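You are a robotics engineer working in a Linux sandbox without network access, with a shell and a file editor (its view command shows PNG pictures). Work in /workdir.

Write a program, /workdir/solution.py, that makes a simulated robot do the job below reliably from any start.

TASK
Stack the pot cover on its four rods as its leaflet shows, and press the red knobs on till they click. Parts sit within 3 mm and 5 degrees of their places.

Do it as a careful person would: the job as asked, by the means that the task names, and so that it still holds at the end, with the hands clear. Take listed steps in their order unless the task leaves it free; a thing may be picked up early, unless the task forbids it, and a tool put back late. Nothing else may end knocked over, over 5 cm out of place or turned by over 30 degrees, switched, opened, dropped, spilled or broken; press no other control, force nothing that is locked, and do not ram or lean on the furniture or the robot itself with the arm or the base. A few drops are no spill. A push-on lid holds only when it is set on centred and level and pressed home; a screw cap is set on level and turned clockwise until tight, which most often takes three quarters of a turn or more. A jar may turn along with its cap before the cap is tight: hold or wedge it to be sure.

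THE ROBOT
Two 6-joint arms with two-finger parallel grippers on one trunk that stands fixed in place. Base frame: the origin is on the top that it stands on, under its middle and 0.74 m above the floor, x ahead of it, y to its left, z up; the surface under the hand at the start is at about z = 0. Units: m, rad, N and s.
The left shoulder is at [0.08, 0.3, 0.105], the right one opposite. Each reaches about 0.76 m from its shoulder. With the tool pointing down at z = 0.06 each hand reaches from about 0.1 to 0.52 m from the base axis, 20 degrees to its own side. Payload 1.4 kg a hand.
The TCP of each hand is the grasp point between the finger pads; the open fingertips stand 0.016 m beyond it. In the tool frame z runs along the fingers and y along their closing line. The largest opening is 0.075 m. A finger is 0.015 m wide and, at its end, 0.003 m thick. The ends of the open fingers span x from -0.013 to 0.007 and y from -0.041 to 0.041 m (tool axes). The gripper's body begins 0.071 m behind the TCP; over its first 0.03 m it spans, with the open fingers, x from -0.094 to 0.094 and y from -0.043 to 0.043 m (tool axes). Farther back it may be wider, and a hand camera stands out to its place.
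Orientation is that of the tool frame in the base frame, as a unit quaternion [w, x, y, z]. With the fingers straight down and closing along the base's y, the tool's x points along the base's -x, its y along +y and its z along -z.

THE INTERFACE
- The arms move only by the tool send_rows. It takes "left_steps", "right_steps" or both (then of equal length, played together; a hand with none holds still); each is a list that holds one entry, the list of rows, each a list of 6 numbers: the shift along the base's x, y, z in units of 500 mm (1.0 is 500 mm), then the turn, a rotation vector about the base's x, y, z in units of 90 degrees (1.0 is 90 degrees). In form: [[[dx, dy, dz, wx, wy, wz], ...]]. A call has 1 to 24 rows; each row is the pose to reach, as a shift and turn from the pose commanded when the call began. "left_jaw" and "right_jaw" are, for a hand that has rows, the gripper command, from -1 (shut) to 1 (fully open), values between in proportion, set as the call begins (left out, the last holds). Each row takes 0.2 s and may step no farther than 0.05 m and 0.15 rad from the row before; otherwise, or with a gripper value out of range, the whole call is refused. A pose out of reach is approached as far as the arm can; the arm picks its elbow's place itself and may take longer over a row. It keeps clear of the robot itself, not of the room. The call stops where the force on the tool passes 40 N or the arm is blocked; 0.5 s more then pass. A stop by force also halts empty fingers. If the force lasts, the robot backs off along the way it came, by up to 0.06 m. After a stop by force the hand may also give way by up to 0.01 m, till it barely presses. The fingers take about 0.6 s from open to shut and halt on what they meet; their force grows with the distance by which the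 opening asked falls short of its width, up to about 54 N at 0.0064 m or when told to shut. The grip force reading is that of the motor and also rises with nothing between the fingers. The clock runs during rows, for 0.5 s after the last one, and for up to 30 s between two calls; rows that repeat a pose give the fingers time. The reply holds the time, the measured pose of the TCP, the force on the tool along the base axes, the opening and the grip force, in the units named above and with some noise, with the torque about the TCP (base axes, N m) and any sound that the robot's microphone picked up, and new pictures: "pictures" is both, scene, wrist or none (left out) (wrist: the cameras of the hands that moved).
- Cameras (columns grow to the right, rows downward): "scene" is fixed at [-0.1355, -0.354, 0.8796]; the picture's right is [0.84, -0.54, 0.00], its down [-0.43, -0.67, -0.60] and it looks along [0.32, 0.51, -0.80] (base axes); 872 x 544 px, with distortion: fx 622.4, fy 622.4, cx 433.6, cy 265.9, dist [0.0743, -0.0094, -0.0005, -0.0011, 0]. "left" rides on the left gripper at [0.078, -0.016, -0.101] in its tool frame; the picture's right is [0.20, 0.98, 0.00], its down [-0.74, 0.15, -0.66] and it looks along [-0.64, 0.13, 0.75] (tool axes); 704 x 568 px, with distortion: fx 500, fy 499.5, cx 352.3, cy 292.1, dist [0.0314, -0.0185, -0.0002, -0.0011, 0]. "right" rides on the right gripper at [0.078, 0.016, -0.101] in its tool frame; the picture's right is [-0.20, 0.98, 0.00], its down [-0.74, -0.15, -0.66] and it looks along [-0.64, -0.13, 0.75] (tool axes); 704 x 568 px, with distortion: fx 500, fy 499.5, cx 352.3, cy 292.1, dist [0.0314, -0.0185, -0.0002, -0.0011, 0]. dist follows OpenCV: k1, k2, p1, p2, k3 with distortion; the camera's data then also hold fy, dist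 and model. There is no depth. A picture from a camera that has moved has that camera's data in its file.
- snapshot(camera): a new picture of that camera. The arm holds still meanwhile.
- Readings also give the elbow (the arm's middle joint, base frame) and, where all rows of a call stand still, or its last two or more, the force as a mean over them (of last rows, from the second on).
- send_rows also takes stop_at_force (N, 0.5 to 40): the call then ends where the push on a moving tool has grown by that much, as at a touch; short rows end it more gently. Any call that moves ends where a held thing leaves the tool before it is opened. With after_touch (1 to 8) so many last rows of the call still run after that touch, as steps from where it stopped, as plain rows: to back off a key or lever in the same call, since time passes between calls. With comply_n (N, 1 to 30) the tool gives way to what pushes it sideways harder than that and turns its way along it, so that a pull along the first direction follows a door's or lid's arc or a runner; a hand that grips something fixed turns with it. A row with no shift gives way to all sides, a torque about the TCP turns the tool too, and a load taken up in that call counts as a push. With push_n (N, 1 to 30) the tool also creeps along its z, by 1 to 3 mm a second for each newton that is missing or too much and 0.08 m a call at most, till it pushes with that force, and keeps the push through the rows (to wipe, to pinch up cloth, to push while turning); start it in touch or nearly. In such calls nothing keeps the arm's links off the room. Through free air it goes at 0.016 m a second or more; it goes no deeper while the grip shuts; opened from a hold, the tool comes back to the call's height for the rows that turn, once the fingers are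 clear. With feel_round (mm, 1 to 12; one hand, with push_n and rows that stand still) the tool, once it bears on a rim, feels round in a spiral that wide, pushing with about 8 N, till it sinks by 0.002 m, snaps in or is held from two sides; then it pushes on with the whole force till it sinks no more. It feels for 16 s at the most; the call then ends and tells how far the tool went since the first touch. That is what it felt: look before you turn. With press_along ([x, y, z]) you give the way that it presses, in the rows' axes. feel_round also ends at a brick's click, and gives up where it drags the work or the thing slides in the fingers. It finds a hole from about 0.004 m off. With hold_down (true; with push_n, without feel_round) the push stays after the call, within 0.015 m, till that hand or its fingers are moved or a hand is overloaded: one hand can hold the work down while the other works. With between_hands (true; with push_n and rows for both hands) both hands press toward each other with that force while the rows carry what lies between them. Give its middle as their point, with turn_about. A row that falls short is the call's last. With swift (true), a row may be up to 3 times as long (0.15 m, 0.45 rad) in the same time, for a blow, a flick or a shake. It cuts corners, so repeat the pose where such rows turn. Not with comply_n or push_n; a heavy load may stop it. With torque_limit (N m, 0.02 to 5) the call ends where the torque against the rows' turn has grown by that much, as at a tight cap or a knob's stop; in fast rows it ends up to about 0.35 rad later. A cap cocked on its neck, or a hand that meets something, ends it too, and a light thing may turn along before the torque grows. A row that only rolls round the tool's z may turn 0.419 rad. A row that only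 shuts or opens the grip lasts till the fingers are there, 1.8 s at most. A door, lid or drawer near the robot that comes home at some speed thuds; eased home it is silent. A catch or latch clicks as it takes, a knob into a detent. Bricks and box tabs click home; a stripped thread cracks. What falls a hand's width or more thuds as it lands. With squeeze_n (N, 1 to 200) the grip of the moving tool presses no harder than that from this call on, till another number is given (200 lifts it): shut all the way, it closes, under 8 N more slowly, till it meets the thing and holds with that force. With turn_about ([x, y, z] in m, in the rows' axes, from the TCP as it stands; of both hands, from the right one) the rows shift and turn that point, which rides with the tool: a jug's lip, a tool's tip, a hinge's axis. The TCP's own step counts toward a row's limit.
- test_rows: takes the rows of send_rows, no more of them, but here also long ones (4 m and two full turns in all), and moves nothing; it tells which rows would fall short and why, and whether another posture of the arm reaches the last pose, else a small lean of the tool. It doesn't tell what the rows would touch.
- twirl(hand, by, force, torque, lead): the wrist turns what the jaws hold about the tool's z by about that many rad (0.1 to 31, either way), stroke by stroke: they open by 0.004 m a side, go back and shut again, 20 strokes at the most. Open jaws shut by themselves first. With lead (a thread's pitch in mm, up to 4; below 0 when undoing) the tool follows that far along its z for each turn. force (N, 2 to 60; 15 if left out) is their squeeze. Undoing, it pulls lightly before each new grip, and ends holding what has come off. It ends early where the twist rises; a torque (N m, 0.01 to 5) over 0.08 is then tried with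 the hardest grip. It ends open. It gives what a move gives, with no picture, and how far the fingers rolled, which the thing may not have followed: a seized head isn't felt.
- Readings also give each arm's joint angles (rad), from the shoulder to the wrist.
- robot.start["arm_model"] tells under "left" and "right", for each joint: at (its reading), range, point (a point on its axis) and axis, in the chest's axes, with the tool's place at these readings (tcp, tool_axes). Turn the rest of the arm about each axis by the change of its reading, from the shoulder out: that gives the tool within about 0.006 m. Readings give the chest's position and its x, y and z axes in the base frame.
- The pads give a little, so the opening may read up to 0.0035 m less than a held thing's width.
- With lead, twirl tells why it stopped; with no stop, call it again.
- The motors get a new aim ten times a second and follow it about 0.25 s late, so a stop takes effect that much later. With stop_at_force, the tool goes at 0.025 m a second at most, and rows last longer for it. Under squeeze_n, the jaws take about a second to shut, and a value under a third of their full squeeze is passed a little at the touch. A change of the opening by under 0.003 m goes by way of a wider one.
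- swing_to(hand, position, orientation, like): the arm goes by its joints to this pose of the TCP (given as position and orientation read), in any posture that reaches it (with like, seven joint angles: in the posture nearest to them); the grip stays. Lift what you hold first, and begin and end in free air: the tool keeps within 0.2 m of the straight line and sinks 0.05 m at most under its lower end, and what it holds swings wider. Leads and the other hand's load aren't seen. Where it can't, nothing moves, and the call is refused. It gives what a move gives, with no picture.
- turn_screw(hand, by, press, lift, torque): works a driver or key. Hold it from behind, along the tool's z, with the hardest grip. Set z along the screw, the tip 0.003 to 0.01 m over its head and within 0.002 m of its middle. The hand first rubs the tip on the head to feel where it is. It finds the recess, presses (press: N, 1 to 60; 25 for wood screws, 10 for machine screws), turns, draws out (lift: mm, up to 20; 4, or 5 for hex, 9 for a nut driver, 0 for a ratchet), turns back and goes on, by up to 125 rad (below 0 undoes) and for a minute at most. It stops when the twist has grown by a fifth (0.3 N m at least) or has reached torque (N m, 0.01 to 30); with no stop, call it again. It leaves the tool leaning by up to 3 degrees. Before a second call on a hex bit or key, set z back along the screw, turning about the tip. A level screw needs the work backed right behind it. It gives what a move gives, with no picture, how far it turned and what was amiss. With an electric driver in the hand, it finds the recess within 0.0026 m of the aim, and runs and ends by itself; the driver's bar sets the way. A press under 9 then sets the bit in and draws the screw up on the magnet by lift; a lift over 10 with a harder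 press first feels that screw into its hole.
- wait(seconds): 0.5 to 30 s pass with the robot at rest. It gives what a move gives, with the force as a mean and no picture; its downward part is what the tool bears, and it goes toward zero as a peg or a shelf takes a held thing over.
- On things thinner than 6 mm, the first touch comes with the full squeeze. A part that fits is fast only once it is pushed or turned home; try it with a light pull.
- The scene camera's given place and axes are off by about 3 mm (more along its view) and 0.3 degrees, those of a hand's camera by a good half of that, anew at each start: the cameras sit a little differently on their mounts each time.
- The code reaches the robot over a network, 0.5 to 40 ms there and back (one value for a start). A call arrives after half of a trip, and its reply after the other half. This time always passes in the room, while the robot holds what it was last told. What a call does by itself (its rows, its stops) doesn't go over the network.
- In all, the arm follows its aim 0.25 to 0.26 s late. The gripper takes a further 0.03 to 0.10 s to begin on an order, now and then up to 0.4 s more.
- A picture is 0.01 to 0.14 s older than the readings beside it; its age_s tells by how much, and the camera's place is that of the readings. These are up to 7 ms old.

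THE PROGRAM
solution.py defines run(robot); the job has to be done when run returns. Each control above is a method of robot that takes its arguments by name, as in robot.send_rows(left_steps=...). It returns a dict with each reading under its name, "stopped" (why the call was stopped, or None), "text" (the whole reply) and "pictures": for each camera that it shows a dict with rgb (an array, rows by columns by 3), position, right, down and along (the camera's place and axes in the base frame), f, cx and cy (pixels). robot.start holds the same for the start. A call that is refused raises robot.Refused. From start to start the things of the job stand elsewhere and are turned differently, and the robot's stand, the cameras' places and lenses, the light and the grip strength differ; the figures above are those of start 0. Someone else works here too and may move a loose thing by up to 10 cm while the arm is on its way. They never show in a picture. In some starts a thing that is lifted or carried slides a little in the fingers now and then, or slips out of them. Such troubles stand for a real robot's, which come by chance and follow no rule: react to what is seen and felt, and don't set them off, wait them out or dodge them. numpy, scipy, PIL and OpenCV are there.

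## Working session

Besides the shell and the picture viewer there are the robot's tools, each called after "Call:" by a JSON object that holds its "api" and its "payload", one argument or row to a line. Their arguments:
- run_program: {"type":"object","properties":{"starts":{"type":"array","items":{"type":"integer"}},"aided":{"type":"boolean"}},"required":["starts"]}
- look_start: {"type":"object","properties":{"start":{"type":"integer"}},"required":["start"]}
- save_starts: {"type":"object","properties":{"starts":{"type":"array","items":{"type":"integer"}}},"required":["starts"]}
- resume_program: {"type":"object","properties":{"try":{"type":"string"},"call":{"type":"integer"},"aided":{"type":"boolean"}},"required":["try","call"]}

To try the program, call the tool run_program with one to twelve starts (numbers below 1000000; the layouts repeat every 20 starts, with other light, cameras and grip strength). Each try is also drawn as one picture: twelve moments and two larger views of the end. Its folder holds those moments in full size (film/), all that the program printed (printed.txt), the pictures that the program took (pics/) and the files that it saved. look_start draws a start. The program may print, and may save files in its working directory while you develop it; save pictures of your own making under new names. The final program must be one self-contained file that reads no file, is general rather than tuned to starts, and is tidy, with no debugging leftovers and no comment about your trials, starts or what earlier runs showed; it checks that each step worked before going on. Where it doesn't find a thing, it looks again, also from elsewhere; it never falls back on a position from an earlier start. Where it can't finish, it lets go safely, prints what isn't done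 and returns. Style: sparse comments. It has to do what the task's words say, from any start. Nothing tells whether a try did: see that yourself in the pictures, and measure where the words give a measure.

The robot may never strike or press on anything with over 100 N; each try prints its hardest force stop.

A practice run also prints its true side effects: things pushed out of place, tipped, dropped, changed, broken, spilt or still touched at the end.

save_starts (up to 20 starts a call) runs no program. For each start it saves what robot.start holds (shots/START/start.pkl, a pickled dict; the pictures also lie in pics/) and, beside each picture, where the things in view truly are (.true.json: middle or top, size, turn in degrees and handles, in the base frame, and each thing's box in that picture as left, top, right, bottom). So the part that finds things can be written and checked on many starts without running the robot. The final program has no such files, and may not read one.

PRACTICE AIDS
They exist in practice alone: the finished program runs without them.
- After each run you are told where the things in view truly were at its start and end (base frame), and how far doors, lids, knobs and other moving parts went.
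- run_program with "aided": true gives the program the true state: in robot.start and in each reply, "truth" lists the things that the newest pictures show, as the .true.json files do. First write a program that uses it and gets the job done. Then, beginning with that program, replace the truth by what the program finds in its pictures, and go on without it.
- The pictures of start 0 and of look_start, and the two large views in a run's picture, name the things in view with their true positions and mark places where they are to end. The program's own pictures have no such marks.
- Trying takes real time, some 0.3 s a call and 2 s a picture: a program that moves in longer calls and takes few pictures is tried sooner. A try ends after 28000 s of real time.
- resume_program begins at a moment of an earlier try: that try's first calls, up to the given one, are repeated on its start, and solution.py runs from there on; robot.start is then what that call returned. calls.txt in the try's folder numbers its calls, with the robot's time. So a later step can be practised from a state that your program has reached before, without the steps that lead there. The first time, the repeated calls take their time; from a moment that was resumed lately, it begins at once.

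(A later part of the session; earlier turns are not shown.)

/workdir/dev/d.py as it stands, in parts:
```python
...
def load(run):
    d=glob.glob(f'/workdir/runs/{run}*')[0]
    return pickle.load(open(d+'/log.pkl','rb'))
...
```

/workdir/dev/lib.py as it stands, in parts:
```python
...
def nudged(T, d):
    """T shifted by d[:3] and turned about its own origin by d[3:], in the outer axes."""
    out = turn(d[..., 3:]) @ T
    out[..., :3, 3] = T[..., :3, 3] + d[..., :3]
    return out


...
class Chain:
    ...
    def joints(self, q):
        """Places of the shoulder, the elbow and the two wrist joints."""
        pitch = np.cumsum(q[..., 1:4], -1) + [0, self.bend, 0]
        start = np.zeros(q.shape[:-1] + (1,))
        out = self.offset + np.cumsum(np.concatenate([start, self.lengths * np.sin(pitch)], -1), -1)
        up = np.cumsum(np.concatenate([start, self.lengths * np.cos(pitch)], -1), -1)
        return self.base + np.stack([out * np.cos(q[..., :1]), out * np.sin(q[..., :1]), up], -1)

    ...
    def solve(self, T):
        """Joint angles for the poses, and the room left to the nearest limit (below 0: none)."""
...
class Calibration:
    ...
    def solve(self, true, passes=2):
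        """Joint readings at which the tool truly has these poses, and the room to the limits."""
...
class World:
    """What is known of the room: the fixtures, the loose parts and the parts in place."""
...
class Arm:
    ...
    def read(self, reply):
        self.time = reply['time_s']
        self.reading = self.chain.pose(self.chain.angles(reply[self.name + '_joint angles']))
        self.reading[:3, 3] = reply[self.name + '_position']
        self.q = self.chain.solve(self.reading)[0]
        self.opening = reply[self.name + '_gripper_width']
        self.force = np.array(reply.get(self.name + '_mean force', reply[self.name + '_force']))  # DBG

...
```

```bash
cd /workdir && cat src/75_survey.py src/80_task.py
```

```text
# ---------------------------------------------------------------- keeping track of the parts

SCENE_DOUBT = np.diag([0.0016] * 3 + [0.002] * 3) ** 2


class Survey:
    """Keeps the loose parts up to date and knows where a missing one may still lie."""

    def __init__(self, robot, world, arms):
        self.robot, self.world, self.arms = robot, world, arms
        self.scene_pose = None
        self.refuted = []
        self.fruitless = []
        self.plan = Plan(0.03, (0.03, -0.69), (0.58, 0.7))
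        self.spots = np.dstack([self.plan.xy, np.full(self.plan.xy.shape[:2], 0.03)]).reshape(-1, 3)
        self.unseen = np.ones(len(self.spots))

    def scene(self):
        picture = self.robot.snapshot(camera='scene')['pictures']['scene']
        return View(picture, self.scene_pose, SCENE_DOUBT, [solid for arm in self.arms for solid in arm.solids()])

    def find_cover(self):
        """Finds the floor in the scene, before and after parking the arms, or else from a hand."""
        world, views = self.world, [self.scene()]
        for arm in self.arms:
            arm.park()
        views.append(self.scene())
        found = [find_floor(view) for view in views]
        for arm, heading in itertools.product(self.arms, (-0.6, 0.0)):
            if max(evidence for evidence, _ in found) < 15:
                arm.travel(np.array([arm.side * heading, -0.6, 1.3, 1.4, 0, 0]), OPEN)
                views.append(self.scene())
                found += [find_floor(views[-1]), find_floor(arm.picture())]
        evidence, floor = max(found, key=lambda f: f[0])
        trace('floor', floor[:3, 3], [round(e) for e, _ in found])  # DBG
        if evidence <= 0:
            raise Trouble('the floor of the cover was not found')
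        world.floor = floor
        for view in views:
            if locate_camera(view, floor, 10 * view.cov):
                self.scene_pose = view.pose
        off_board = np.maximum(world.board().distance(self.spots) - 0.08, 0)
        self.unseen = np.exp(-off_board / 0.04) * world.open_to_parts(self.spots[:, :2])
        for view in views:
            balance(view, world)
            self.take_in(view)

    def calibrate(self, arm):
        """Looks at the floor from postures that differ as much as possible."""
        visited = []
        while len(arm.calibration.sights) < 4 and len(visited) < 9:
            q, _ = arm.viewpoints(self.world.floor[:3, 3] + 0.05 * Z, (0.26, 0.36))
            q = q[(arm.chain.pose(q)[:, 2, 3] > 0.14) & (np.abs(q[:, 5]) < 1.7)]
            novelty = [np.linalg.norm((q - v) * [2, 2, 2, 1.5, 1.5, 0.7], axis=1) for v in visited]
            k = arm.first_clear(q, 0.2 * arm.effort(q) - np.min(novelty or [0], 0))
            if k is None:
                break
            visited.append(q[k])
            arm.travel(q[k], OPEN)
            self.take_in(arm.look())

    def known(self, kind):
        return [part for part in self.world.loose if part.kind == kind]

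    def missing(self, kind):
        """How many parts of a kind should be lying about."""
        return len(self.world.free_seats(kind)) - sum(arm.held.kind == kind for arm in self.arms if arm.held)

    def suspect(self, point, radius=0.12):
        self.unseen += np.exp(-0.5 * np.sum((self.spots - point)[:, :2] ** 2, 1) / radius ** 2)

    def forget(self, part):
        trace('  forget', brief(part))  # DBG
        self.world.loose.remove(part)
        self.suspect(part.pose[:3, 3])

    def take_in(self, view):
        """Updates the loose parts by a view, and gives those that it showed."""
        world, shown, added = self.world, [], []
        for found in find_parts(view, world, filter(self.missing, LAYERS)):
            same = [part for part in self.known(found.kind) if part not in shown
                    and part.box().distance(found.pose[:3, 3]) < 0.008 / min(part.sharpness, found.sharpness, 1)]
            part = min(same, key=lambda p: apart(p.pose, found.pose), default=None)
            trace('    found', brief(found), 'new' if part is None else mm(found.pose[:3, 3] - part.pose[:3, 3]))  # DBG
            if part is None:
                refuted = sum(other.kind == found.kind and apart(other.pose, found.pose) < 0.01 for other in self.refuted)
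                if refuted > found.certain + (found.sharpness > 1):
                    continue
                part = found
                world.loose.append(part)
                added.append(part)
            elif found.sharpness > 0.7 * part.sharpness:
                part.pose, part.match, part.sharpness = found.pose, found.match, found.sharpness
            part.certain |= found.certain
            shown.append(part)
        for part in list(world.loose):
            share, colour = part.colour_share(view, world.screens([part]))
            if part not in shown and share > 0.7 and colour < 0.15:
                self.forget(part)
        for kind in LAYERS:
            def trust(part):
                moved = [apart(part.pose, new.pose) for new in added if new.kind == kind and part not in shown]
                return part.certain, min(moved + [0.13]), part.match + 0.1 * min(part.sharpness, 2)

            for part in sorted(self.known(kind), key=trust, reverse=True)[self.missing(kind):]:
                self.forget(part)
        pixels = view.focal[0] / np.linalg.norm(self.spots - view.eye, axis=1) / 1000
        covered = view.shows(self.spots, world.screens(), 0.02) & view.frames(self.spots, 40)
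        self.unseen *= 1 - covered * np.minimum(0.6 + 0.2 * pixels, 0.92)
        return [part for part in shown if part in world.loose]

    def overview(self):
        for arm in self.arms:
            arm.park()
        view = self.scene()
        balance(view, self.world)
        keep_view(view, self.world, 'scene')  # DBG
        self.take_in(view)

    def view_cost(self, arm, cameras, target):
        """Counts against camera poses with something in the way, and those near one that showed nothing."""
        screens = self.world.screens(self.world.loose) + [box.corners() for box in arm.other.at_rest() + arm.at_rest()[:1]]
        tried = sum(np.exp(-(apart(cameras, camera) / 0.08) ** 2) for camera in self.fruitless)
        return 3 * hidden_by(screens, target, cameras[:, :3, 3], 0.008) + tried

    def search(self):
        """Looks from a hand at the place where a missing part is likeliest."""
        mass = ndimage.gaussian_filter(self.unseen.reshape(self.plan.xy.shape[:2]), 1.5, mode='constant')
        target = self.spots[(mass.ravel() * self.unseen).argmax()]
        self.unseen *= 1 - 0.5 * np.exp(-np.sum((self.spots - target) ** 2, 1) / 0.08 ** 2)
        trace('search', target)  # DBG
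        options = []
        for arm in self.arms:
            q, cameras = arm.viewpoints(target, (0.3, 0.38))
            if len(q):
                cost = 0.3 * arm.effort(q) + 2 * cameras[:, 2, 2] + self.view_cost(arm, cameras, target)
                k = arm.first_clear(q, cost)
                if k is not None:
                    options.append((cost[k], arm, q[k]))
        if options:
            _, arm, q = min(options, key=lambda option: option[0])
            arm.travel(q, OPEN)
            self.take_in(arm.look())

    def take_stock(self):
        for _ in range(4):
            if any(len(self.known(kind)) < self.missing(kind) for kind in LAYERS):
                self.search()

    def find(self, kind):
        for look in [self.overview] + [self.search] * 4:
            if not self.known(kind):
                look()
        if not self.known(kind):
            self.refuted.clear()
            raise Trouble(f'no {Part(kind, None).name} was found')

    def close_view(self, arm, part, posture=None):
        """Looks between the fingers if the arm can, else from farther off and past their tips."""
        target = part.pose[:3, 3]
        near = (0.19, 0.24, 0.29) if part.is_knob else (0.24, 0.29)
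        for distances, bearings in ((near, [(0, -0.15, 1)]), (near + (0.35, 0.42), [(x, -0.3, 1) for x in (-0.3, 0, 0.3)])):
            q, cameras = map(np.concatenate, zip(*(arm.viewpoints(target, distances, b) for b in bearings)))
            cost = 0.3 * arm.effort(q) if posture is None else np.linalg.norm(q - posture, axis=1)
            k = arm.first_clear(q, cost + self.view_cost(arm, cameras, target) + 4 * apart(cameras, part.pose), 0.018)
            if k is not None:
                arm.travel(q[k], OPEN)
                return arm.look()
        if posture is None:
            raise Trouble(f'the {part.name} cannot be seen from close by')
        return self.close_view(arm.other, part)

    def inspect(self, arm, part, posture):
        """Measures a loose part from close by, in about the given posture."""
        part.sharpness = min(part.sharpness, 0.5)
        view = self.close_view(arm, part, posture)
        if part not in self.take_in(view):
            self.refuted.append(part)
            self.fruitless.append(view.pose)
            if part in self.world.loose:
                self.forget(part)
            raise Trouble(f'the {part.name} is not where it was seen')

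    def sight_floor(self, arm, posture):
        """Improves an arm's calibration near a posture."""
        q, _ = arm.viewpoints(self.world.floor[:3, 3] + 0.06 * Z, (0.22, 0.28), (0.25 * arm.side, -0.3, 1))
        k = arm.first_clear(q, np.linalg.norm(q - posture, axis=1))
        if k is not None:
            arm.travel(q[k])
            arm.look()

    def on_rods(self, view, seat):
        """The pose of the part that the view shows on the rods over a seat, or None."""
        solids = self.world.screens(self.world.loose)
        cov = np.diag([0.001, 0.001, 0.003, 0.03, 0.03, 0.01]) ** 2
        heights = np.arange(0, ROD_TOP + seat.half[2] - seat.pose[2, 3], 0.007)
        fit = refit(view, seat, shift(heights[:, None] * Z) @ seat.pose, cov, solids)
        colour = Part(seat.kind, fit.pose).colour_share(view, solids)[1]
        aside = np.linalg.norm(gap(seat.pose, fit.pose)[:2])
        trace('  on rods', fit.match, fit.share, colour, mm(gap(seat.pose, fit.pose)))  # DBG
        return fit.pose if fit.match > 0.42 and colour > 0.5 and aside < 0.004 else None
# ---------------------------------------------------------------- the job

MAX_STEPS = 60
MAX_STEPS_PER_PART = 14
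MAX_SECONDS = 1500
TOUCH = 12
PRESS = 32
SEATED = 0.003


class Job:
    def __init__(self, robot):
        self.world = World()
        self.arms = left, right = [Arm(robot, name, self.world) for name in ('left', 'right')]
        left.other, right.other = right, left
        self.survey = Survey(robot, self.world, self.arms)
        self.busy = None
        self.unsure = None

    def choose(self, kind):
        """The next move, for a part that the same arm has just seen from close by."""
        world, seats = self.world, self.world.free_seats(kind)
        parts, fresh = self.survey.known(kind), None
        for _ in range(6):
            move = plan_move(world, self.arms, parts, seats, self.busy)
            if move is None and fresh:
                parts = self.survey.known(kind)
                move = (plan_move(world, self.arms, parts, seats, self.busy)
                        or plan_clearing(world, self.arms, parts + seats))
                if move is None:
                    break
            trace('plan', move and (move.arm.name, brief(move.part), 'seat' if move.seat else 'relay', 'lean', round(np.arctan2(move.in_hand[2, 0], move.in_hand[0, 0] * -1) / DEG), mm(move.in_hand[:3, 3]), round(float(move.cost), 1), mm(move.goal[:3, 3])))  # DBG
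            if move is None:
                part = min(parts, key=lambda p: p.sharpness)
                arm, posture = self.arms[int(part.pose[1, 3] < 0)], None
            elif (move.arm, move.part) == fresh:
                return move
            else:
                arm, part = move.arm, move.part
                posture = arm.calibration.solve(raised(move.tool, APPROACH))[0]
            self.survey.inspect(arm, part, posture)
            self.busy, fresh = arm, (arm, part)
            parts = [part] if part.kind == kind else self.survey.known(kind)
        raise Trouble(f'no way was found to bring a {seats[0].name} to its place')

    def pick(self, move):
        arm, part = move.arm, move.part
        arm.go(raised(move.tool, APPROACH), move.opening)
        cov = np.diag([0.002] * 3 + [0.02] * 3) ** 2
        fit = refit(arm.look(), part, [part.pose], cov, self.world.screens([part]))
        trace('  pre-grasp', fit.match, fit.share, mm(gap(part.pose, fit.pose)))  # DBG
        part.failures.append((arm.name, move.tool))
        if fit.match < 0.42 or apart(fit.pose, part.pose) > 0.008:
            raise Trouble(f'the {part.name} is no longer where it was seen')
        tool = shift(fit.pose[:3, 3] - part.pose[:3, 3]) @ move.tool
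        arm.way_out = way_up(tool)
        arm.settle(raised(tool, 0.032), 0.0015)
        if not arm.ease([tool], TOUCH):
            raise Trouble(f'the fingers met something on their way to the {part.name}')
        trace('  at grasp', mm(gap(arm.pose, tool)))  # DBG
        arm.grip(0)
        trace('  gripped', arm.opening, mm(gap(arm.pose, tool)), arm.force)  # DBG
        if abs(arm.opening - 2 * part.half[1]) > 0.005:
            arm.grip(move.opening)
            raise Trouble(f'the grip missed the {part.name}')
        self.world.loose.remove(part)
        arm.hold(part, move.in_hand)
        arm.withdraw()
        part.failures.clear()

    def plan_held(self, arm, kind):
        """A move for the part as it now lies in the hand."""
        part, seats = arm.held, self.world.free_seats(kind)
        hold = Move(0, arm, part, arm.in_hand)
        upright = abs(arm.in_hand[2, 2]) > 0.5
        if part.kind == kind and upright and not part.failures:
            spins = GRIPS[part.is_knob].spins
            goals = np.concatenate([seat.pose @ spins for seat in seats])
            cost = threading_cost(arm, seats[0], goals, inv(arm.in_hand), 0.5)[0]
            if np.isfinite(cost.min()):
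                return dataclasses.replace(hold, goal=goals[cost.argmin()], seat=seats[cost.argmin() // len(spins)])
        seatings = {a: seat_options(a, seats) for a in self.arms if part.kind == kind}
        move = relay(self.world, [hold], seatings, upright) or relay(self.world, [hold], seatings, not upright)
        if move is None:
            raise Trouble(f'no place was found to lay the {part.name} down')
        return move

    def way_to_seat(self, move):
        """Tool poses from the seat up to the stand-off, for the part as it now lies in the hand."""
        grip = inv(move.arm.in_hand)
        cost, tilt = threading_cost(move.arm, move.seat, move.goal[None], grip, 0)
        if not np.isfinite(cost[0]):
            raise Trouble(f'the {move.part.name} has shifted too far in the fingers')
        return [pose @ grip for pose in way_off_rods(move.goal, move.seat.half[2], tilt[0])]

    def line_up(self, move):
        """Holds the part just over the rod tips, until a look confirms its place."""
        arm = move.arm
        for _ in range(3):
            arm.glide(self.way_to_seat(move)[-2])
            arm.look()
            way = self.way_to_seat(move)
            if apart(arm.pose, way[-2]) < 0.005:
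                break
        arm.settle(way[-2], 0.0006)
        arm.way_out = way
        return way

    def thread(self, move):
        """Brings the part over the rods and a little way down them."""
        arm, seat = move.arm, move.seat
        for attempt in range(3):
            if attempt == 2:
                self.survey.sight_floor(arm, arm.q)
            arm.go(self.way_to_seat(move)[-1])
            self.unsure, arm.clicked = seat, False
            arm.look()
            way = self.line_up(move)
            arm.ease([way[2]], TOUCH, 1 if seat.is_knob else 2)
            if (arm.pose @ arm.in_hand)[2, 3] - seat.half[2] < ROD_TOP - 0.005:
                return
            arm.withdraw()
        move.part.failures.append((arm.name, arm.pose))
        raise Trouble(f'the {move.part.name} does not go over the rod tips')

    def bring_home(self, move):
        """Takes a threaded slat down to its seat, or presses a knob until it clicks. True if that was felt."""
        arm = move.arm
        for depth in (0.005, 0.010, 0.016, 0.024):
            home = move.goal @ inv(arm.in_hand)
            if move.seat.is_knob:
                if not arm.clicked:
                    arm.ease([shift(-depth * Z) @ home], PRESS, 1)
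                if arm.clicked:
                    arm.settle(home, 0.002)
                    return True
            elif arm.ease([home], TOUCH + 3):
                return True
            arm.look()
            home = move.goal @ inv(arm.in_hand)
            arm.settle(shift((arm.pose[2, 3] - home[2, 3] + 0.002) * Z) @ home, 0.001)
        return False

    def seat(self, move):
        """Brings a threaded part home, lets go and looks at it."""
        arm, seat = move.arm, move.seat
        felt = self.bring_home(move)
        arm.release(RELEASE)
        arm.withdraw()
        pose = self.survey.on_rods(arm.look(), seat)
        if not felt or (pose is not None and apart(pose, seat.pose) > SEATED):
            raise Trouble(f'the {seat.name} does not seem to be home')
        self.world.stacked.append(seat)
        self.unsure = None

    def regrip(self, seat, pose):
        """Takes hold of a part that sits on its rods short of home."""
        options = [(cost, arm, grip, goal) for arm in self.arms
                   for cost, goal, _, grip in zip(*seat_options(arm, [seat]), GRIPS[seat.is_knob].poses)]
        cost, arm, grip, goal = min(options, key=lambda option: option[0])
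        move = Move(cost, arm, Part(seat.kind, pose), inv(grip), goal=goal, seat=seat)
        self.busy, arm.in_hand, arm.clicked = arm, move.in_hand, False
        way = self.way_to_seat(move)
        tool = shift((pose[2, 3] - goal[2, 3]) * Z) @ way[0]
        arm.go(shift(max(tool[2, 3] + 0.032 - way[-1][2, 3], 0) * Z) @ way[-1], RELEASE)
        arm.way_out = way
        if not arm.ease([tool], TOUCH):
            raise Trouble(f'the fingers met something on their way to the {seat.name}')
        arm.grip(0)
        arm.hold(move.part, move.in_hand)
        arm.look()
        return move

    def lay_down(self, move):
        arm, part = move.arm, move.part
        arm.go(raised(move.goal @ inv(arm.in_hand), APPROACH))
        self.survey.take_in(arm.look())
        tool = move.goal @ inv(arm.in_hand)
        if clearance(carry(move.goal[None], part.skin), 0, self.world.parts()) < -0.001 or not np.isfinite(
                access_cost(arm, way_up(tool[None]), 0.033, spare=0)):
            raise Trouble(f'the place for the {part.name} does not suit any more')
        arm.way_out = way_up(tool)
        arm.glide(raised(tool, 0.028))
        arm.ease([shift(-0.001 * Z) @ tool], TOUCH)
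        if arm.pose[2, 3] - tool[2, 3] > 0.008:
            raise Trouble(f'the {part.name} met something on its way down')
        arm.release(RELEASE - 0.004 * (abs(tool[2, 1]) > 0.5))
        part.pose, part.sharpness = move.goal, 0.4
        if part.tilt() < 0.7:
            part.pose = rested(self.world, levelled(part), part.skin)
        self.world.loose.append(part)
        arm.withdraw()

    def resolve(self):
        """Finds out where a part is that left the hand over its rods, and brings it home if it is on them."""
        arm, seat = self.busy, self.unsure
        for _ in range(2):
            view = self.survey.close_view(arm, seat, arm.q)
            pose = self.survey.on_rods(view, seat)
            if pose is not None:
                break
            self.survey.fruitless.append(view.pose)
        else:
            self.unsure = None
            return
        self.world.loose = [part for part in self.world.loose if apart(part.pose, pose) > 0.02]
        if apart(pose, seat.pose) < SEATED and (arm.clicked or not seat.is_knob):
            self.world.stacked.append(seat)
            self.unsure = None
        else:
            self.seat(self.regrip(seat, pose))

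    def step(self, kind):
        holder = next((arm for arm in self.arms if arm.held), None)
        if holder is not None:
            move = self.plan_held(holder, kind)
        elif self.unsure is not None:
            self.resolve()
            return
        else:
            self.survey.find(kind)
            move = self.choose(kind)
            self.pick(move)
        self.unsure = None
        if move.seat is None:
            self.lay_down(move)
        else:
            self.thread(move)
            self.seat(move)

    def attempt(self, action, *arguments):
        try:
            action(*arguments)
        except Trouble as trouble:
            print(f'Trouble: {trouble}.')
            trace('TROUBLE', trouble)  # DBG
            for arm in self.arms:
                arm.recover()
                if arm.lost is not None:
                    self.survey.suspect(arm.lost)
                    arm.lost = None
            return False
        return True

    def work(self):
        world = self.world
        if not any(self.attempt(self.survey.find_cover) for _ in range(3)):
            return
        for arm in self.arms:
            any(self.attempt(self.survey.calibrate, arm) for _ in range(3))
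        self.attempt(self.survey.take_stock)
        counts = []
        for _ in range(MAX_STEPS):
            kind = next(filter(world.free_seats, LAYERS), None)
            counts.append(len(world.stacked))
            if kind is None or counts.count(counts[-1]) > MAX_STEPS_PER_PART or self.arms[0].time > MAX_SECONDS:
                break
            self.attempt(self.step, kind)

    def finish(self):
        for arm in self.arms:
            if arm.held is not None:
                arm.held.failures.append((arm.name, arm.pose))
                any(self.attempt(self.step, arm.held.kind) or arm.held is None for _ in range(3))
            any(self.attempt(arm.park) for _ in range(2))


def run(robot):
    job = Job(robot)
    job.work()
    job.finish()
    if job.world.floor is None:
        print('Not done: the floor of the cover was not found.')
        return
    left_out = [seat.name for kind in LAYERS for seat in job.world.free_seats(kind)]
    print('Not done: still to be put on: ' + ', '.join(left_out) + '.' if left_out else 'The pot cover is stacked.')
```

```bash
cd /workdir && cat dev/d.py dev/tmiss.py dev/hooks.py dev/build.py dev/tdet.py && ls runs && nproc && free -g
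```

```text
"""Dataset helpers."""
from u import *
from lib import *
import lib
def load(run):
    d=glob.glob(f'/workdir/runs/{run}*')[0]
    return pickle.load(open(d+'/log.pkl','rb'))
def mkview(log,v):
    reply=log[v['call']-1][2]
    view=View(reply['pictures'][v['cam']],v['pose'],v['cov'],list(v['robot']));view.truth=reply.get('truth')
    W=World();W.floor=v['floor'];W.loose=[Part(k,p) for k,p in v['loose']];W.stacked=[Part(k,p) for k,p in v['stacked']]
    balance(view,W)
    return view,W
def draw(im,v,part,c=(0,255,0),solids=()):
    e,_=edges_in_view(v,part.outline,part.pose,solids)
    for u in v.project(e[:,:3]): cv2.circle(im,tuple((u*4).round().astype(int)),4,c,-1,cv2.LINE_AA,2)
def img(v,label=None):
    im=v.image.astype(np.uint8).copy()
    if label is not None: cv2.putText(im,str(label),(8,30),0,1,(255,0,255),2)
    return im
if __name__=='__main__':
    st,log,views=load(sys.argv[1]);ims=[]
    for i in eval(sys.argv[2]):
        v,W=mkview(log,views[i]);im=img(v,i)
        if views[i]['held']: v.robot.pop();draw(im,v,Part(views[i]['held'][0],v.pose@inv(views[i]['mount'])@views[i]['held'][1]))
        ims.append(im)
    montage(ims,int(sys.argv[3]),'/tmp/m.png',float(sys.argv[4]))
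"""tmiss.py run views kind: shows every slat candidate that was fitted."""
from d import *
st,log,views=load(sys.argv[1]);ims=[];kind=sys.argv[3]
for i in eval(sys.argv[2]):
    v,W=mkview(log,views[i]);im=img(v,i);P=[];old=lib.grounded
    def g(view,world,part):
        raw=part.pose.copy();P.append((part,raw));return old(view,world,part)
    lib.grounded=g;found=find_parts(v,W,[kind]);lib.grounded=old
    if kind!='red': print(i,'guesses',[mm(g[:3,3]) for g in slat_guesses(v,W,kind)])
    for p,raw in P:
        if p.kind==kind: print('  ',p in found,brief(p),np.round(p.info,2),mm(raw[:3,3]));draw(im,v,Part(kind,raw),(0,255,0) if p in found else (255,0,0))
    ims.append(im)
montage(ims,3,'/tmp/m.png',.8)
import pickle, time, traceback
np.set_printoptions(precision=4,suppress=True,linewidth=200)
LIMIT=1500
class Rec:
    """Development wrapper: logs every call."""
    now=None
    def __init__(s, robot):
        s.r=robot; s.start=robot.start; s.Refused=robot.Refused; s.log=[]; s.t0=time.time(); s.wait=0
        s.lines=[]; s.views=[]; s.t=0; Rec.now=s; s.npic=0
    def __getattr__(s,name):
        def call(**kw):
            if time.time()-s.t0>LIMIT or s.t>900: raise RuntimeError('watchdog')
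            t=time.time(); r=getattr(s.r,name)(**kw); s.wait+=time.time()-t
            s.t=r.get('time_s',s.t); s.last=r
            s.log.append((name,kw,r,time.time()-t))
            if r.get('stopped'): trace('   stopped:',r['stopped'])
            for k in r:
                if 'sound' in k or 'heard' in k: trace('   sound:',k,r[k])
            return r
        return call
    def save(s,extra=None):
        pickle.dump((s.start,s.log,s.views),open('log.pkl','wb'))
        open('trace.txt','w').write('\n'.join(s.lines)+'\n')
        print('real',round(time.time()-s.t0),'waiting',round(s.wait),'sim',round(s.t),'calls',len(s.log),'views',len(s.views))
VERBOSE=[False]
def trace(*a):
    s=Rec.now
    if s and time.time()-s.t0>LIMIT+60: raise RuntimeError('watchdog')
    line=(f'[{len(s.log)} t={s.t:.0f}] ' if s else '')+' '.join(str(round(x,4)) if isinstance(x,float) else str(x) for x in a)
    if s: s.lines.append(line)
    if VERBOSE[0]: print(line)
def mm(d): return (np.asarray(d)*1000).round(1)
def brief(p): return f'{p.kind} {mm(p.pose[:3,3])} yaw {np.arctan2(p.pose[1,0],p.pose[0,0])/DEG:.0f} tilt {p.tilt()/DEG:.0f} m {p.match:.2f} s {p.sharpness:.2f}'
def keep_view(view,world,name,arm=None):
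    s=Rec.now
    if s is None: return
    s.views.append(dict(call=len(s.log),cam=name,pose=view.pose,cov=view.cov,robot=np.array(view.robot),floor=world.floor,
        loose=[(p.kind,p.pose) for p in world.loose],stacked=[(p.kind,p.pose) for p in world.stacked],
        held=None if arm is None or arm.held is None else (arm.held.kind,arm.in_hand),
        mount=None if arm is None else arm.calibration.mount(),opening=None if arm is None else arm.opening))
if 'run' in globals():
    _run=run
    def run(robot):
        robot=Rec(robot)
        try: _run(robot)
        except Exception: print(traceback.format_exc()[-1500:])
        finally: robot.save()
"""python3 dev/build.py [dev|final|extra files]"""
import glob,sys
src='\n\n'.join(open(f).read() for f in sorted(glob.glob('/workdir/src/*.py')))
hooks=open('/workdir/dev/hooks.py').read()
open('/workdir/dev/lib.py','w').write(src+'\n\n'+hooks)
if len(sys.argv)>1:
    if sys.argv[1]=='final':
        out=''.join(l for l in src.splitlines(True) if not l.rstrip().endswith('# DBG'))
    else:
        out=src+'\n\n'+hooks+''.join('\n\n'+open(f).read() for f in sys.argv[1:] if f!='dev')
    open('/workdir/solution.py','w').write(out)
"""Detection on recorded views against the truth."""
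from d import *
import time
def true_parts(truth,W,off):
    out=[]
    for t in truth:
        k='red' if t['name']=='post knob' else t['name'].split()[0]
        if k not in LAYERS: continue
        T=shift(np.array(t['centre'])+off)@about(Z,t['yaw']*DEG)
        p=Part(k,T);p.t=t['tilt'];out.append(p)
    return out
def judge(v,W,tp,tag,skip=None):
    t0=time.time();parts=find_parts(v,W);dt=time.time()-t0
    out=[];used=set();n=[0,0,0,0]
    for p in parts:
        d,i=min([(apart(p.pose,t.pose),i) for i,t in enumerate(tp) if t.kind==p.kind]+[(9,0)])
        if d>0.03: out.append(f'FALSE {brief(p)} {np.round(p.info,2)}');n[1]+=1;continue
        used.add(i);n[0]+=1
        if d>0.004/min(p.sharpness,1) or (abs(p.tilt()/DEG-tp[i].t)>8 and (p.sharpness>1.2 or not p.is_knob)): out.append(f"OFF {brief(p)} d={mm(p.pose[:3,3]-tp[i].pose[:3,3])} true tilt {tp[i].t} {np.round(p.info,2)}");n[2]+=1
    for i,t in enumerate(tp):
        if i in used or t.pose[2,3]>.04: continue
        sh=v.shows(carry(t.pose,t.skin),W.screens(W.loose)+[o.box().corners() for o in tp if o is not t]).mean()
        if sh>.85: out.append(f'MISS {t.kind} {mm(t.pose[:3,3])} tilt {t.t} share {sh:.2f} px {v.scale(t.pose[:3,3])/1000:.1f}');n[3]+=1
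    for o in out: print(tag,o)
    return np.r_[n,dt],parts
def floor_off(st,log,W):
    for r in [st]+[l[2] for l in log]:
        for t in r.get('truth') or []:
            if t['name']=='pot cover floor': return np.r_[W.floor[:2,3]-t['centre'][:2],0]
class R: pass
def scene(s):
    r=R();r.start=st=pickle.load(open(f'/workdir/shots/{s}/start.pkl','rb'))
    tr=json.load(open(f'/workdir/shots/{s}/pics/000_scene.true.json'))['things']
    W=World();A=[Arm(r,n,W) for n in('left','right')]
    v=View(st['pictures']['scene'],None,SCENE_DOUBT,A[0].solids()+A[1].solids());v.ev,F=find_floor(v);W.floor=F
    locate_camera(v,F,10*v.cov);balance(v,W)
    return v,W,true_parts(tr,W,floor_off({'truth':tr},[],W))
if __name__=='__main__':
  for run in sys.argv[1:]:
    tot=0
    if run=='shots':
        for s in range(20): tot=tot+judge(*scene(s),s)[0]
    else:
        st,log,views=load(run)
        for i,d in enumerate(views):
            v,W=mkview(log,d)
            if d['held'] or not v.truth: continue
            tot=tot+judge(v,W,true_parts(v.truth,W,floor_off(st,log,W)),f'{run}/{i}')[0]
    print(run,'found,false,off,miss,time',tot)
002_start0
003_start11
003_start16
004_start11
005_start8
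006_start8
007_start8
008_start0
009_start25
009_start27
2
               total        used        free      shared  buff/cache   available
Mem:               3           0           3           0           0           3
Swap:              0           0           0
```

```bash
cd /workdir && grep -v "    found\|settle\|at grasp\|gripped" runs/009_start25/trace.txt | cut -c1-175 | sed -n '95,220p'
```

```text
[129 t=284] plan ('right', 'blue [ 167.2 -326.    14.9] yaw 101 tilt 0 m 0.48 s 1.18', 'seat', 'lean', 14, array([12.7,  0. , 10.1]), 4.2, array([ 317.2, -160.4,   72.8]))
[132 t=292]   look 44 right False 0 [0. 0. 0. 0. 0. 0.]
[132 t=292]   forget blue [ 167.2 -326.    14.9] yaw 101 tilt 0 m 0.48 s 0.50
[132 t=292] TROUBLE the blue slat is not where it was seen
[134 t=295] search [ 0.12 -0.36  0.03]
[136 t=301]   look 46 left False 0.39 [0. 0. 0. 0. 0. 0.]
[136 t=301] search [ 0.18 -0.42  0.03]
[136 t=301] search [ 0.12 -0.3   0.03]
[138 t=304]   look 47 left True 0.57 [-0.2  0.1 -0.2  1.3  0.6  0. ]
[138 t=304] search [ 0.3  -0.21  0.03]
[140 t=308]   look 48 left True 0.76 [0.3 0.2 0.1 1.1 1.  1.1]
[140 t=308] TROUBLE no blue slat was found
[142 t=312] search [ 0.12 -0.48  0.03]
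[142 t=312] search [0.39 0.27 0.03]
[144 t=317]   look 50 left False 0 [0. 0. 0. 0. 0. 0.]
[144 t=317] search [0.15 0.36 0.03]
[147 t=326]   look 51 right False 0 [0. 0. 0. 0. 0. 0.]
[147 t=326] search [ 0.06 -0.3   0.03]
[150 t=336]   look 52 left True 0.63 [ 0.1  0.1 -0.   0.4 -0.3  0.2]
[150 t=336] TROUBLE no blue slat was found
[152 t=341] search [ 0.39 -0.03  0.03]
[155 t=349]   look 54 left True 0.7 [ 0.7  0.4 -0.1 -1.1 -0.3  2.7]
[155 t=349] search [ 0.09 -0.42  0.03]
[155 t=349] search [ 0.33 -0.45  0.03]
[159 t=361]   look 55 right False 0 [0. 0. 0. 0. 0. 0.]
[159 t=361]   forget white [ 516.  -277.8   32.2] yaw 95 tilt 30 m 0.79 s 0.36
[159 t=361] search [ 0.51 -0.27  0.03]
[161 t=364]   look 56 right True 0.83 [ 0.1  0.  -0.1  2.1  1.3 -0.3]
[161 t=364] TROUBLE no blue slat was found
[163 t=369] search [ 0.51 -0.39  0.03]
[165 t=373]   look 58 right False 0 [0. 0. 0. 0. 0. 0.]
[165 t=373] search [ 0.42 -0.24  0.03]
[167 t=376]   look 59 right True 0.8 [ 0.1  0.1 -0.  -0.2 -1.1 -0.8]
[167 t=376] search [ 0.48 -0.06  0.03]
[169 t=379]   look 60 right True 0.8 [ 0.   0.2 -0.1  1.1  2.   0.7]
[169 t=379] search [ 0.57 -0.3   0.03]
[171 t=382]   look 61 right False 0 [0. 0. 0. 0. 0. 0.]
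[171 t=382] TROUBLE no blue slat was found
[173 t=387] search [ 0.57 -0.18  0.03]
[175 t=392]   look 63 right True 0.66 [-0.1 -0.2  0.1 -0.1 -0.4 -0.4]
[175 t=392] search [ 0.21 -0.54  0.03]
[177 t=396]   look 64 right False 0 [0. 0. 0. 0. 0. 0.]
[177 t=396] search [0.54 0.33 0.03]
[179 t=405]    stopped: stopped in row 11 (left hand): the arm was blocked; the commanded pose is now the measured one
[179 t=405] TROUBLE the left arm was stopped: stopped in row 11 (left hand): the arm was blocked; the commanded pose is now the measured one
[182 t=409] search [0.12 0.3  0.03]
[184 t=415]   look 66 right False 0 [0. 0. 0. 0. 0. 0.]
[184 t=415] search [ 0.21 -0.42  0.03]
[184 t=415] search [ 0.09 -0.12  0.03]
[187 t=424]   look 67 left True 0.75 [-0.4 -0.1 -0.  -0.9  2.3 -1.2]
[187 t=424] search [ 0.36 -0.27  0.03]
[190 t=432]   look 68 right True 0.79 [ 0.  -0.2  0.  -1.3  0.9 -0.5]
[190 t=432] TROUBLE no blue slat was found
[192 t=435] search [0.51 0.21 0.03]
[194 t=440]   look 70 left False 0 [0. 0. 0. 0. 0. 0.]
[194 t=440] search [0.3  0.   0.03]
[196 t=443]   look 71 left True 0.83 [ 0.2 -0.  -0.1 -0.9  2.  -0.5]
[196 t=443] search [ 0.51 -0.42  0.03]
[199 t=452]   look 72 right False 0 [0. 0. 0. 0. 0. 0.]
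[199 t=452] search [ 0.15 -0.33  0.03]
[202 t=461]   look 73 left True 0.56 [ 0.  -0.   0.  -0.4 -0.2 -0.5]
[202 t=461] TROUBLE no blue slat was found
[204 t=467] search [ 0.06 -0.27  0.03]
[206 t=473]   look 75 left True 0.49 [-0.  -0.1 -0.   0.  -0.5 -0.1]
[206 t=473] search [ 0.33 -0.45  0.03]
[209 t=483]   look 76 right False 0 [0. 0. 0. 0. 0. 0.]
[209 t=483] search [ 0.39 -0.12  0.03]
[212 t=491]   look 77 left True 0.77 [-0.3 -0.2 -0.1 -1.   1.9 -1.6]
[212 t=491] search [ 0.09 -0.51  0.03]
[212 t=491] TROUBLE no blue slat was found
[214 t=496] search [ 0.57 -0.33  0.03]
[216 t=500]   look 79 right False 0 [0. 0. 0. 0. 0. 0.]
[216 t=500] search [0.48 0.06 0.03]
[218 t=504]   look 80 right False 0 [0. 0. 0. 0. 0. 0.]
[218 t=504] search [0.21 0.39 0.03]
[220 t=508]   look 81 right False 0 [0. 0. 0. 0. 0. 0.]
[220 t=508] search [ 0.03 -0.39  0.03]
[220 t=508] TROUBLE no blue slat was found
[222 t=514] search [ 0.57 -0.21  0.03]
[224 t=519]   look 83 right True 0.46 [ 0.   0.  -0.  -0.   0.2  0.1]
[224 t=519] search [0.18 0.06 0.03]
[226 t=523]   look 84 right True 0.78 [-0.3 -0.1  0.1 -0.5  2.3  0.5]
[226 t=523] search [ 0.15 -0.57  0.03]
[229 t=531]   look 85 right False 0 [0. 0. 0. 0. 0. 0.]
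[229 t=531] search [0.12 0.3  0.03]
[232 t=539]   look 86 right False 0 [0. 0. 0. 0. 0. 0.]
[232 t=539] TROUBLE no blue slat was found
[234 t=544] search [0.54 0.33 0.03]
[235 t=548]    stopped: stopped in row 11 (left hand): the arm was blocked; the commanded pose is now the measured one
[235 t=548] TROUBLE the left arm was stopped: stopped in row 11 (left hand): the arm was blocked; the commanded pose is now the measured one
```

```bash
cd /workdir/dev && python3 build.py && time python3 tmiss.py 009_start25 "[34,43,44,46,47,52]" blue | cut -c1-200
```

```text
34 guesses [array([ 168., -328.,   24.]), array([ 168., -244.,   24.]), array([ 172., -408.,   24.]), array([ 200., -404.,   24.])]
   False blue [ 176.1 -325.9   13.7] yaw 101 tilt 90 m 0.40 s 0.95 [  0.4    0.88 -19.49   0.     1.     1.  ] [ 176.1 -325.9   14.7]
43 guesses [array([ 168., -328.,   24.]), array([ 204., -408.,   24.]), array([ 136., -240.,   24.]), array([ 228., -348.,   24.])]
   True blue [ 167.2 -326.    14.9] yaw 101 tilt 0 m 0.48 s 1.18 [ 0.48  1.   20.    0.    0.98  1.  ] [ 167.3 -326.3   14.6]
44 guesses [array([ 172., -328.,   24.]), array([ 232., -436.,   24.]), array([ 132., -376.,   24.]), array([ 216., -284.,   24.])]
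   False blue [ 168.4 -326.4   17.3] yaw 102 tilt 79 m 0.44 s 0.91 [  0.44   0.68 -20.   -17.87   1.     1.  ] [ 168.8 -325.7   19.3]
46 guesses [array([ 168., -328.,   24.]), array([ 168., -240.,   24.]), array([ 200., -404.,   24.]), array([ 224., -348.,   24.])]
   False blue [ 163.6 -327.5   15. ] yaw 102 tilt 0 m 0.34 s 1.21 [ 0.34  1.   19.08  0.    0.97  1.  ] [ 163.8 -327.9   14.7]
47 guesses [array([ 168., -328.,   24.]), array([ 200., -408.,   24.])]
   False blue [ 166.9 -334.1   13.9] yaw 101 tilt 90 m 0.49 s 1.37 [  0.49   0.98 -14.04   0.     1.     1.  ] [ 166.9 -334.1   14.4]
52 guesses [array([ 168., -328.,   24.]), array([ 156., -244.,   24.]), array([ 188., -420.,   24.])]
   False blue [ 175.5 -324.5   21.5] yaw 101 tilt 80 m 0.44 s 0.77 [  0.44   0.79 -20.     0.     1.     1.  ] [ 175.3 -323.8   20.6]
   False blue [ 157.  -246.9   14.2] yaw 90 tilt 90 m 0.48 s 0.99 [  0.48   0.89 -20.     0.     0.5    1.  ] [ 156.9 -246.8   15. ]
real	0m3.386s
user	0m3.493s
sys	0m0.128s
```

View /tmp/m.png

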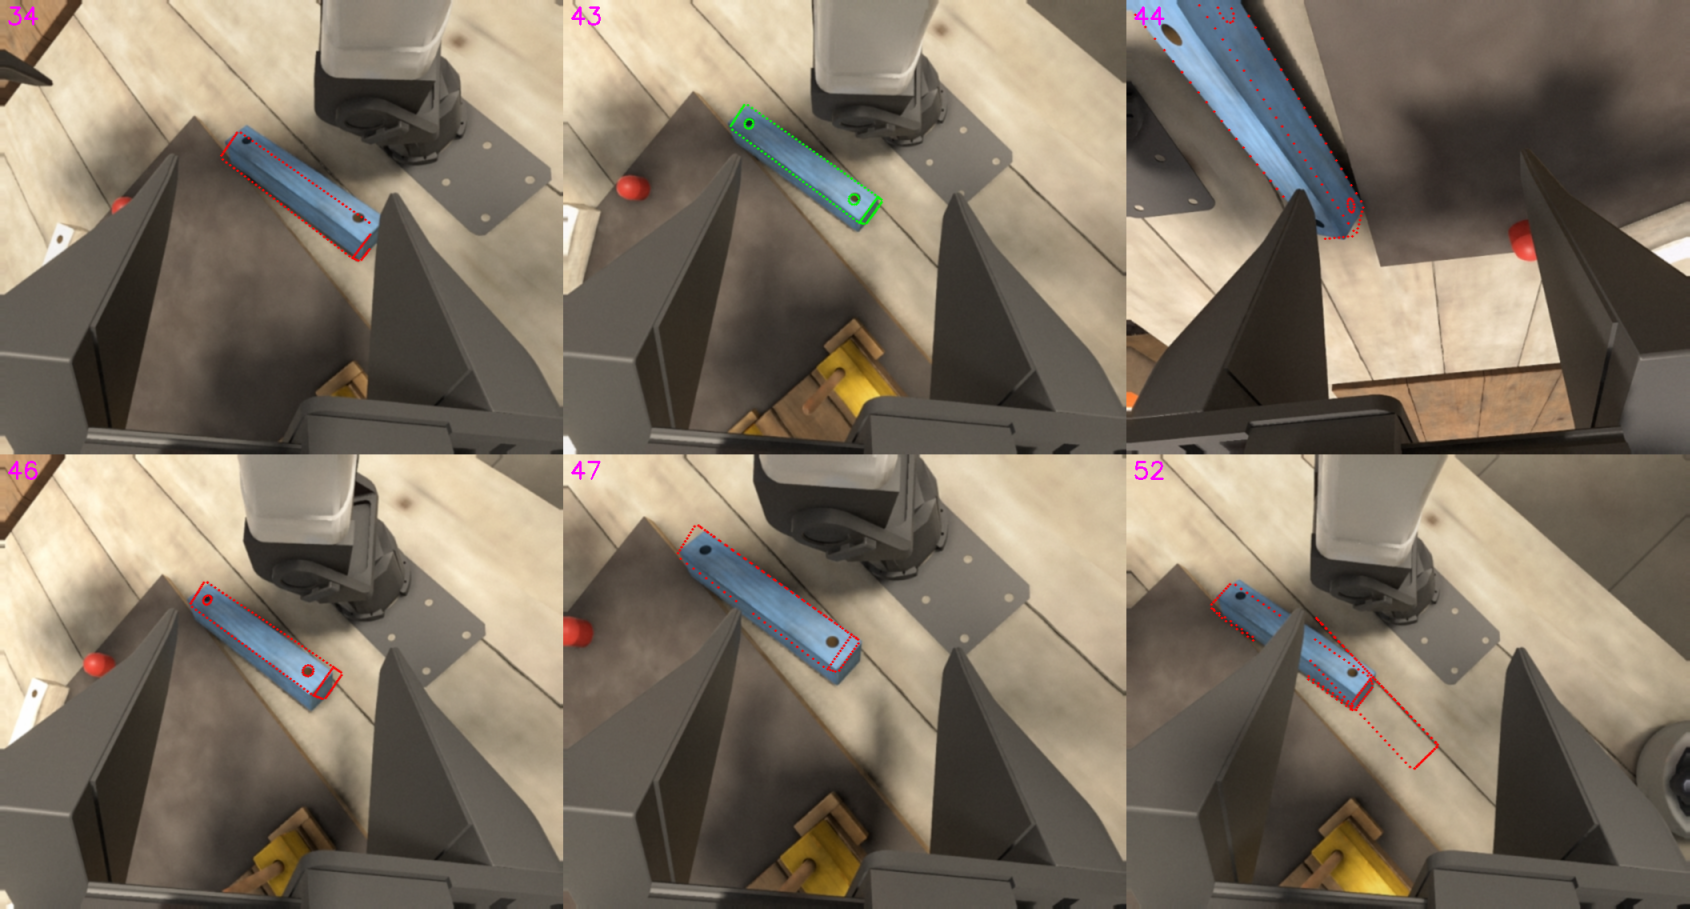

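```bash
cd /workdir/dev && cat > /tmp/b.py <<'E'
from d import *
st,log,views=load('009_start25')
class R: pass
r=R();r.start=st;W=World();W.floor=views[0]['floor'];A=Arm(r,'left',W)
print(W.floor, A.chain.limits)
for i,(n,kw,rep,dt) in enumerate(log):
    if rep.get('stopped') and 'blocked' in rep['stopped']:
        A.read(log[i-1][2] if 'left_position' in log[i-1][2] else log[i-2][2]);c=A.reading.copy()
        rows=np.array(kw['left_steps'][0])*([.5]*3+[np.pi/2]*3)
        P=nudged(np.tile(c,(len(rows),1,1)),rows)
        q,s=A.chain.solve(P)
        print(i,rep['text'][:900])
        for a,b,p in zip(q,s,P): print(a.round(2),round(b,2),p[:3,3].round(3),p[:3,2].round(2),p[:3,0].round(2))
        A.read(rep);print('at',A.q.round(2),A.reading[:3,3],A.chain.joints(A.q).round(3))
for t in st['truth']: print(t['name'],t.get('centre'),t.get('size'))
E
PYTHONPATH=. python3 /tmp/b.py; ls ../runs/009_start25 ../runs/009_start25/film; cat ../runs/009_start25/printed.txt | tail -5
```

```text
../runs/009_start25:
calls.txt
film
film.png
log.pkl
pics
printed.txt
solution.py
trace.txt

../runs/009_start25/film:
00_0s.png
01_28s.png
02_78s.png
03_105s.png
04_147s.png
05_209s.png
06_266s.png
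07_341s.png
08_431s.png
09_467s.png
10_514s.png
11_552s.png
Trouble: no blue slat was found.
Trouble: no blue slat was found.
Trouble: the left arm was stopped: stopped in row 11 (left hand): the arm was blocked; the commanded pose is now the measured one.
Not done: still to be put on: blue slat, white slat, white slat, knob, knob, knob, knob.
real 751 waiting 658 sim 552 calls 237 views 88Traceback (most recent call last):
  File "/tmp/b.py", line 1, in <module>
    from d import *
  File "/workdir/dev/d.py", line 2, in <module>
    from u import *
  File "/workdir/dev/u.py", line 1, in <module>
    import numpy as np, cv2, pickle, json, glob, sys, os
ModuleNotFoundError: No module named 'cv2'
```

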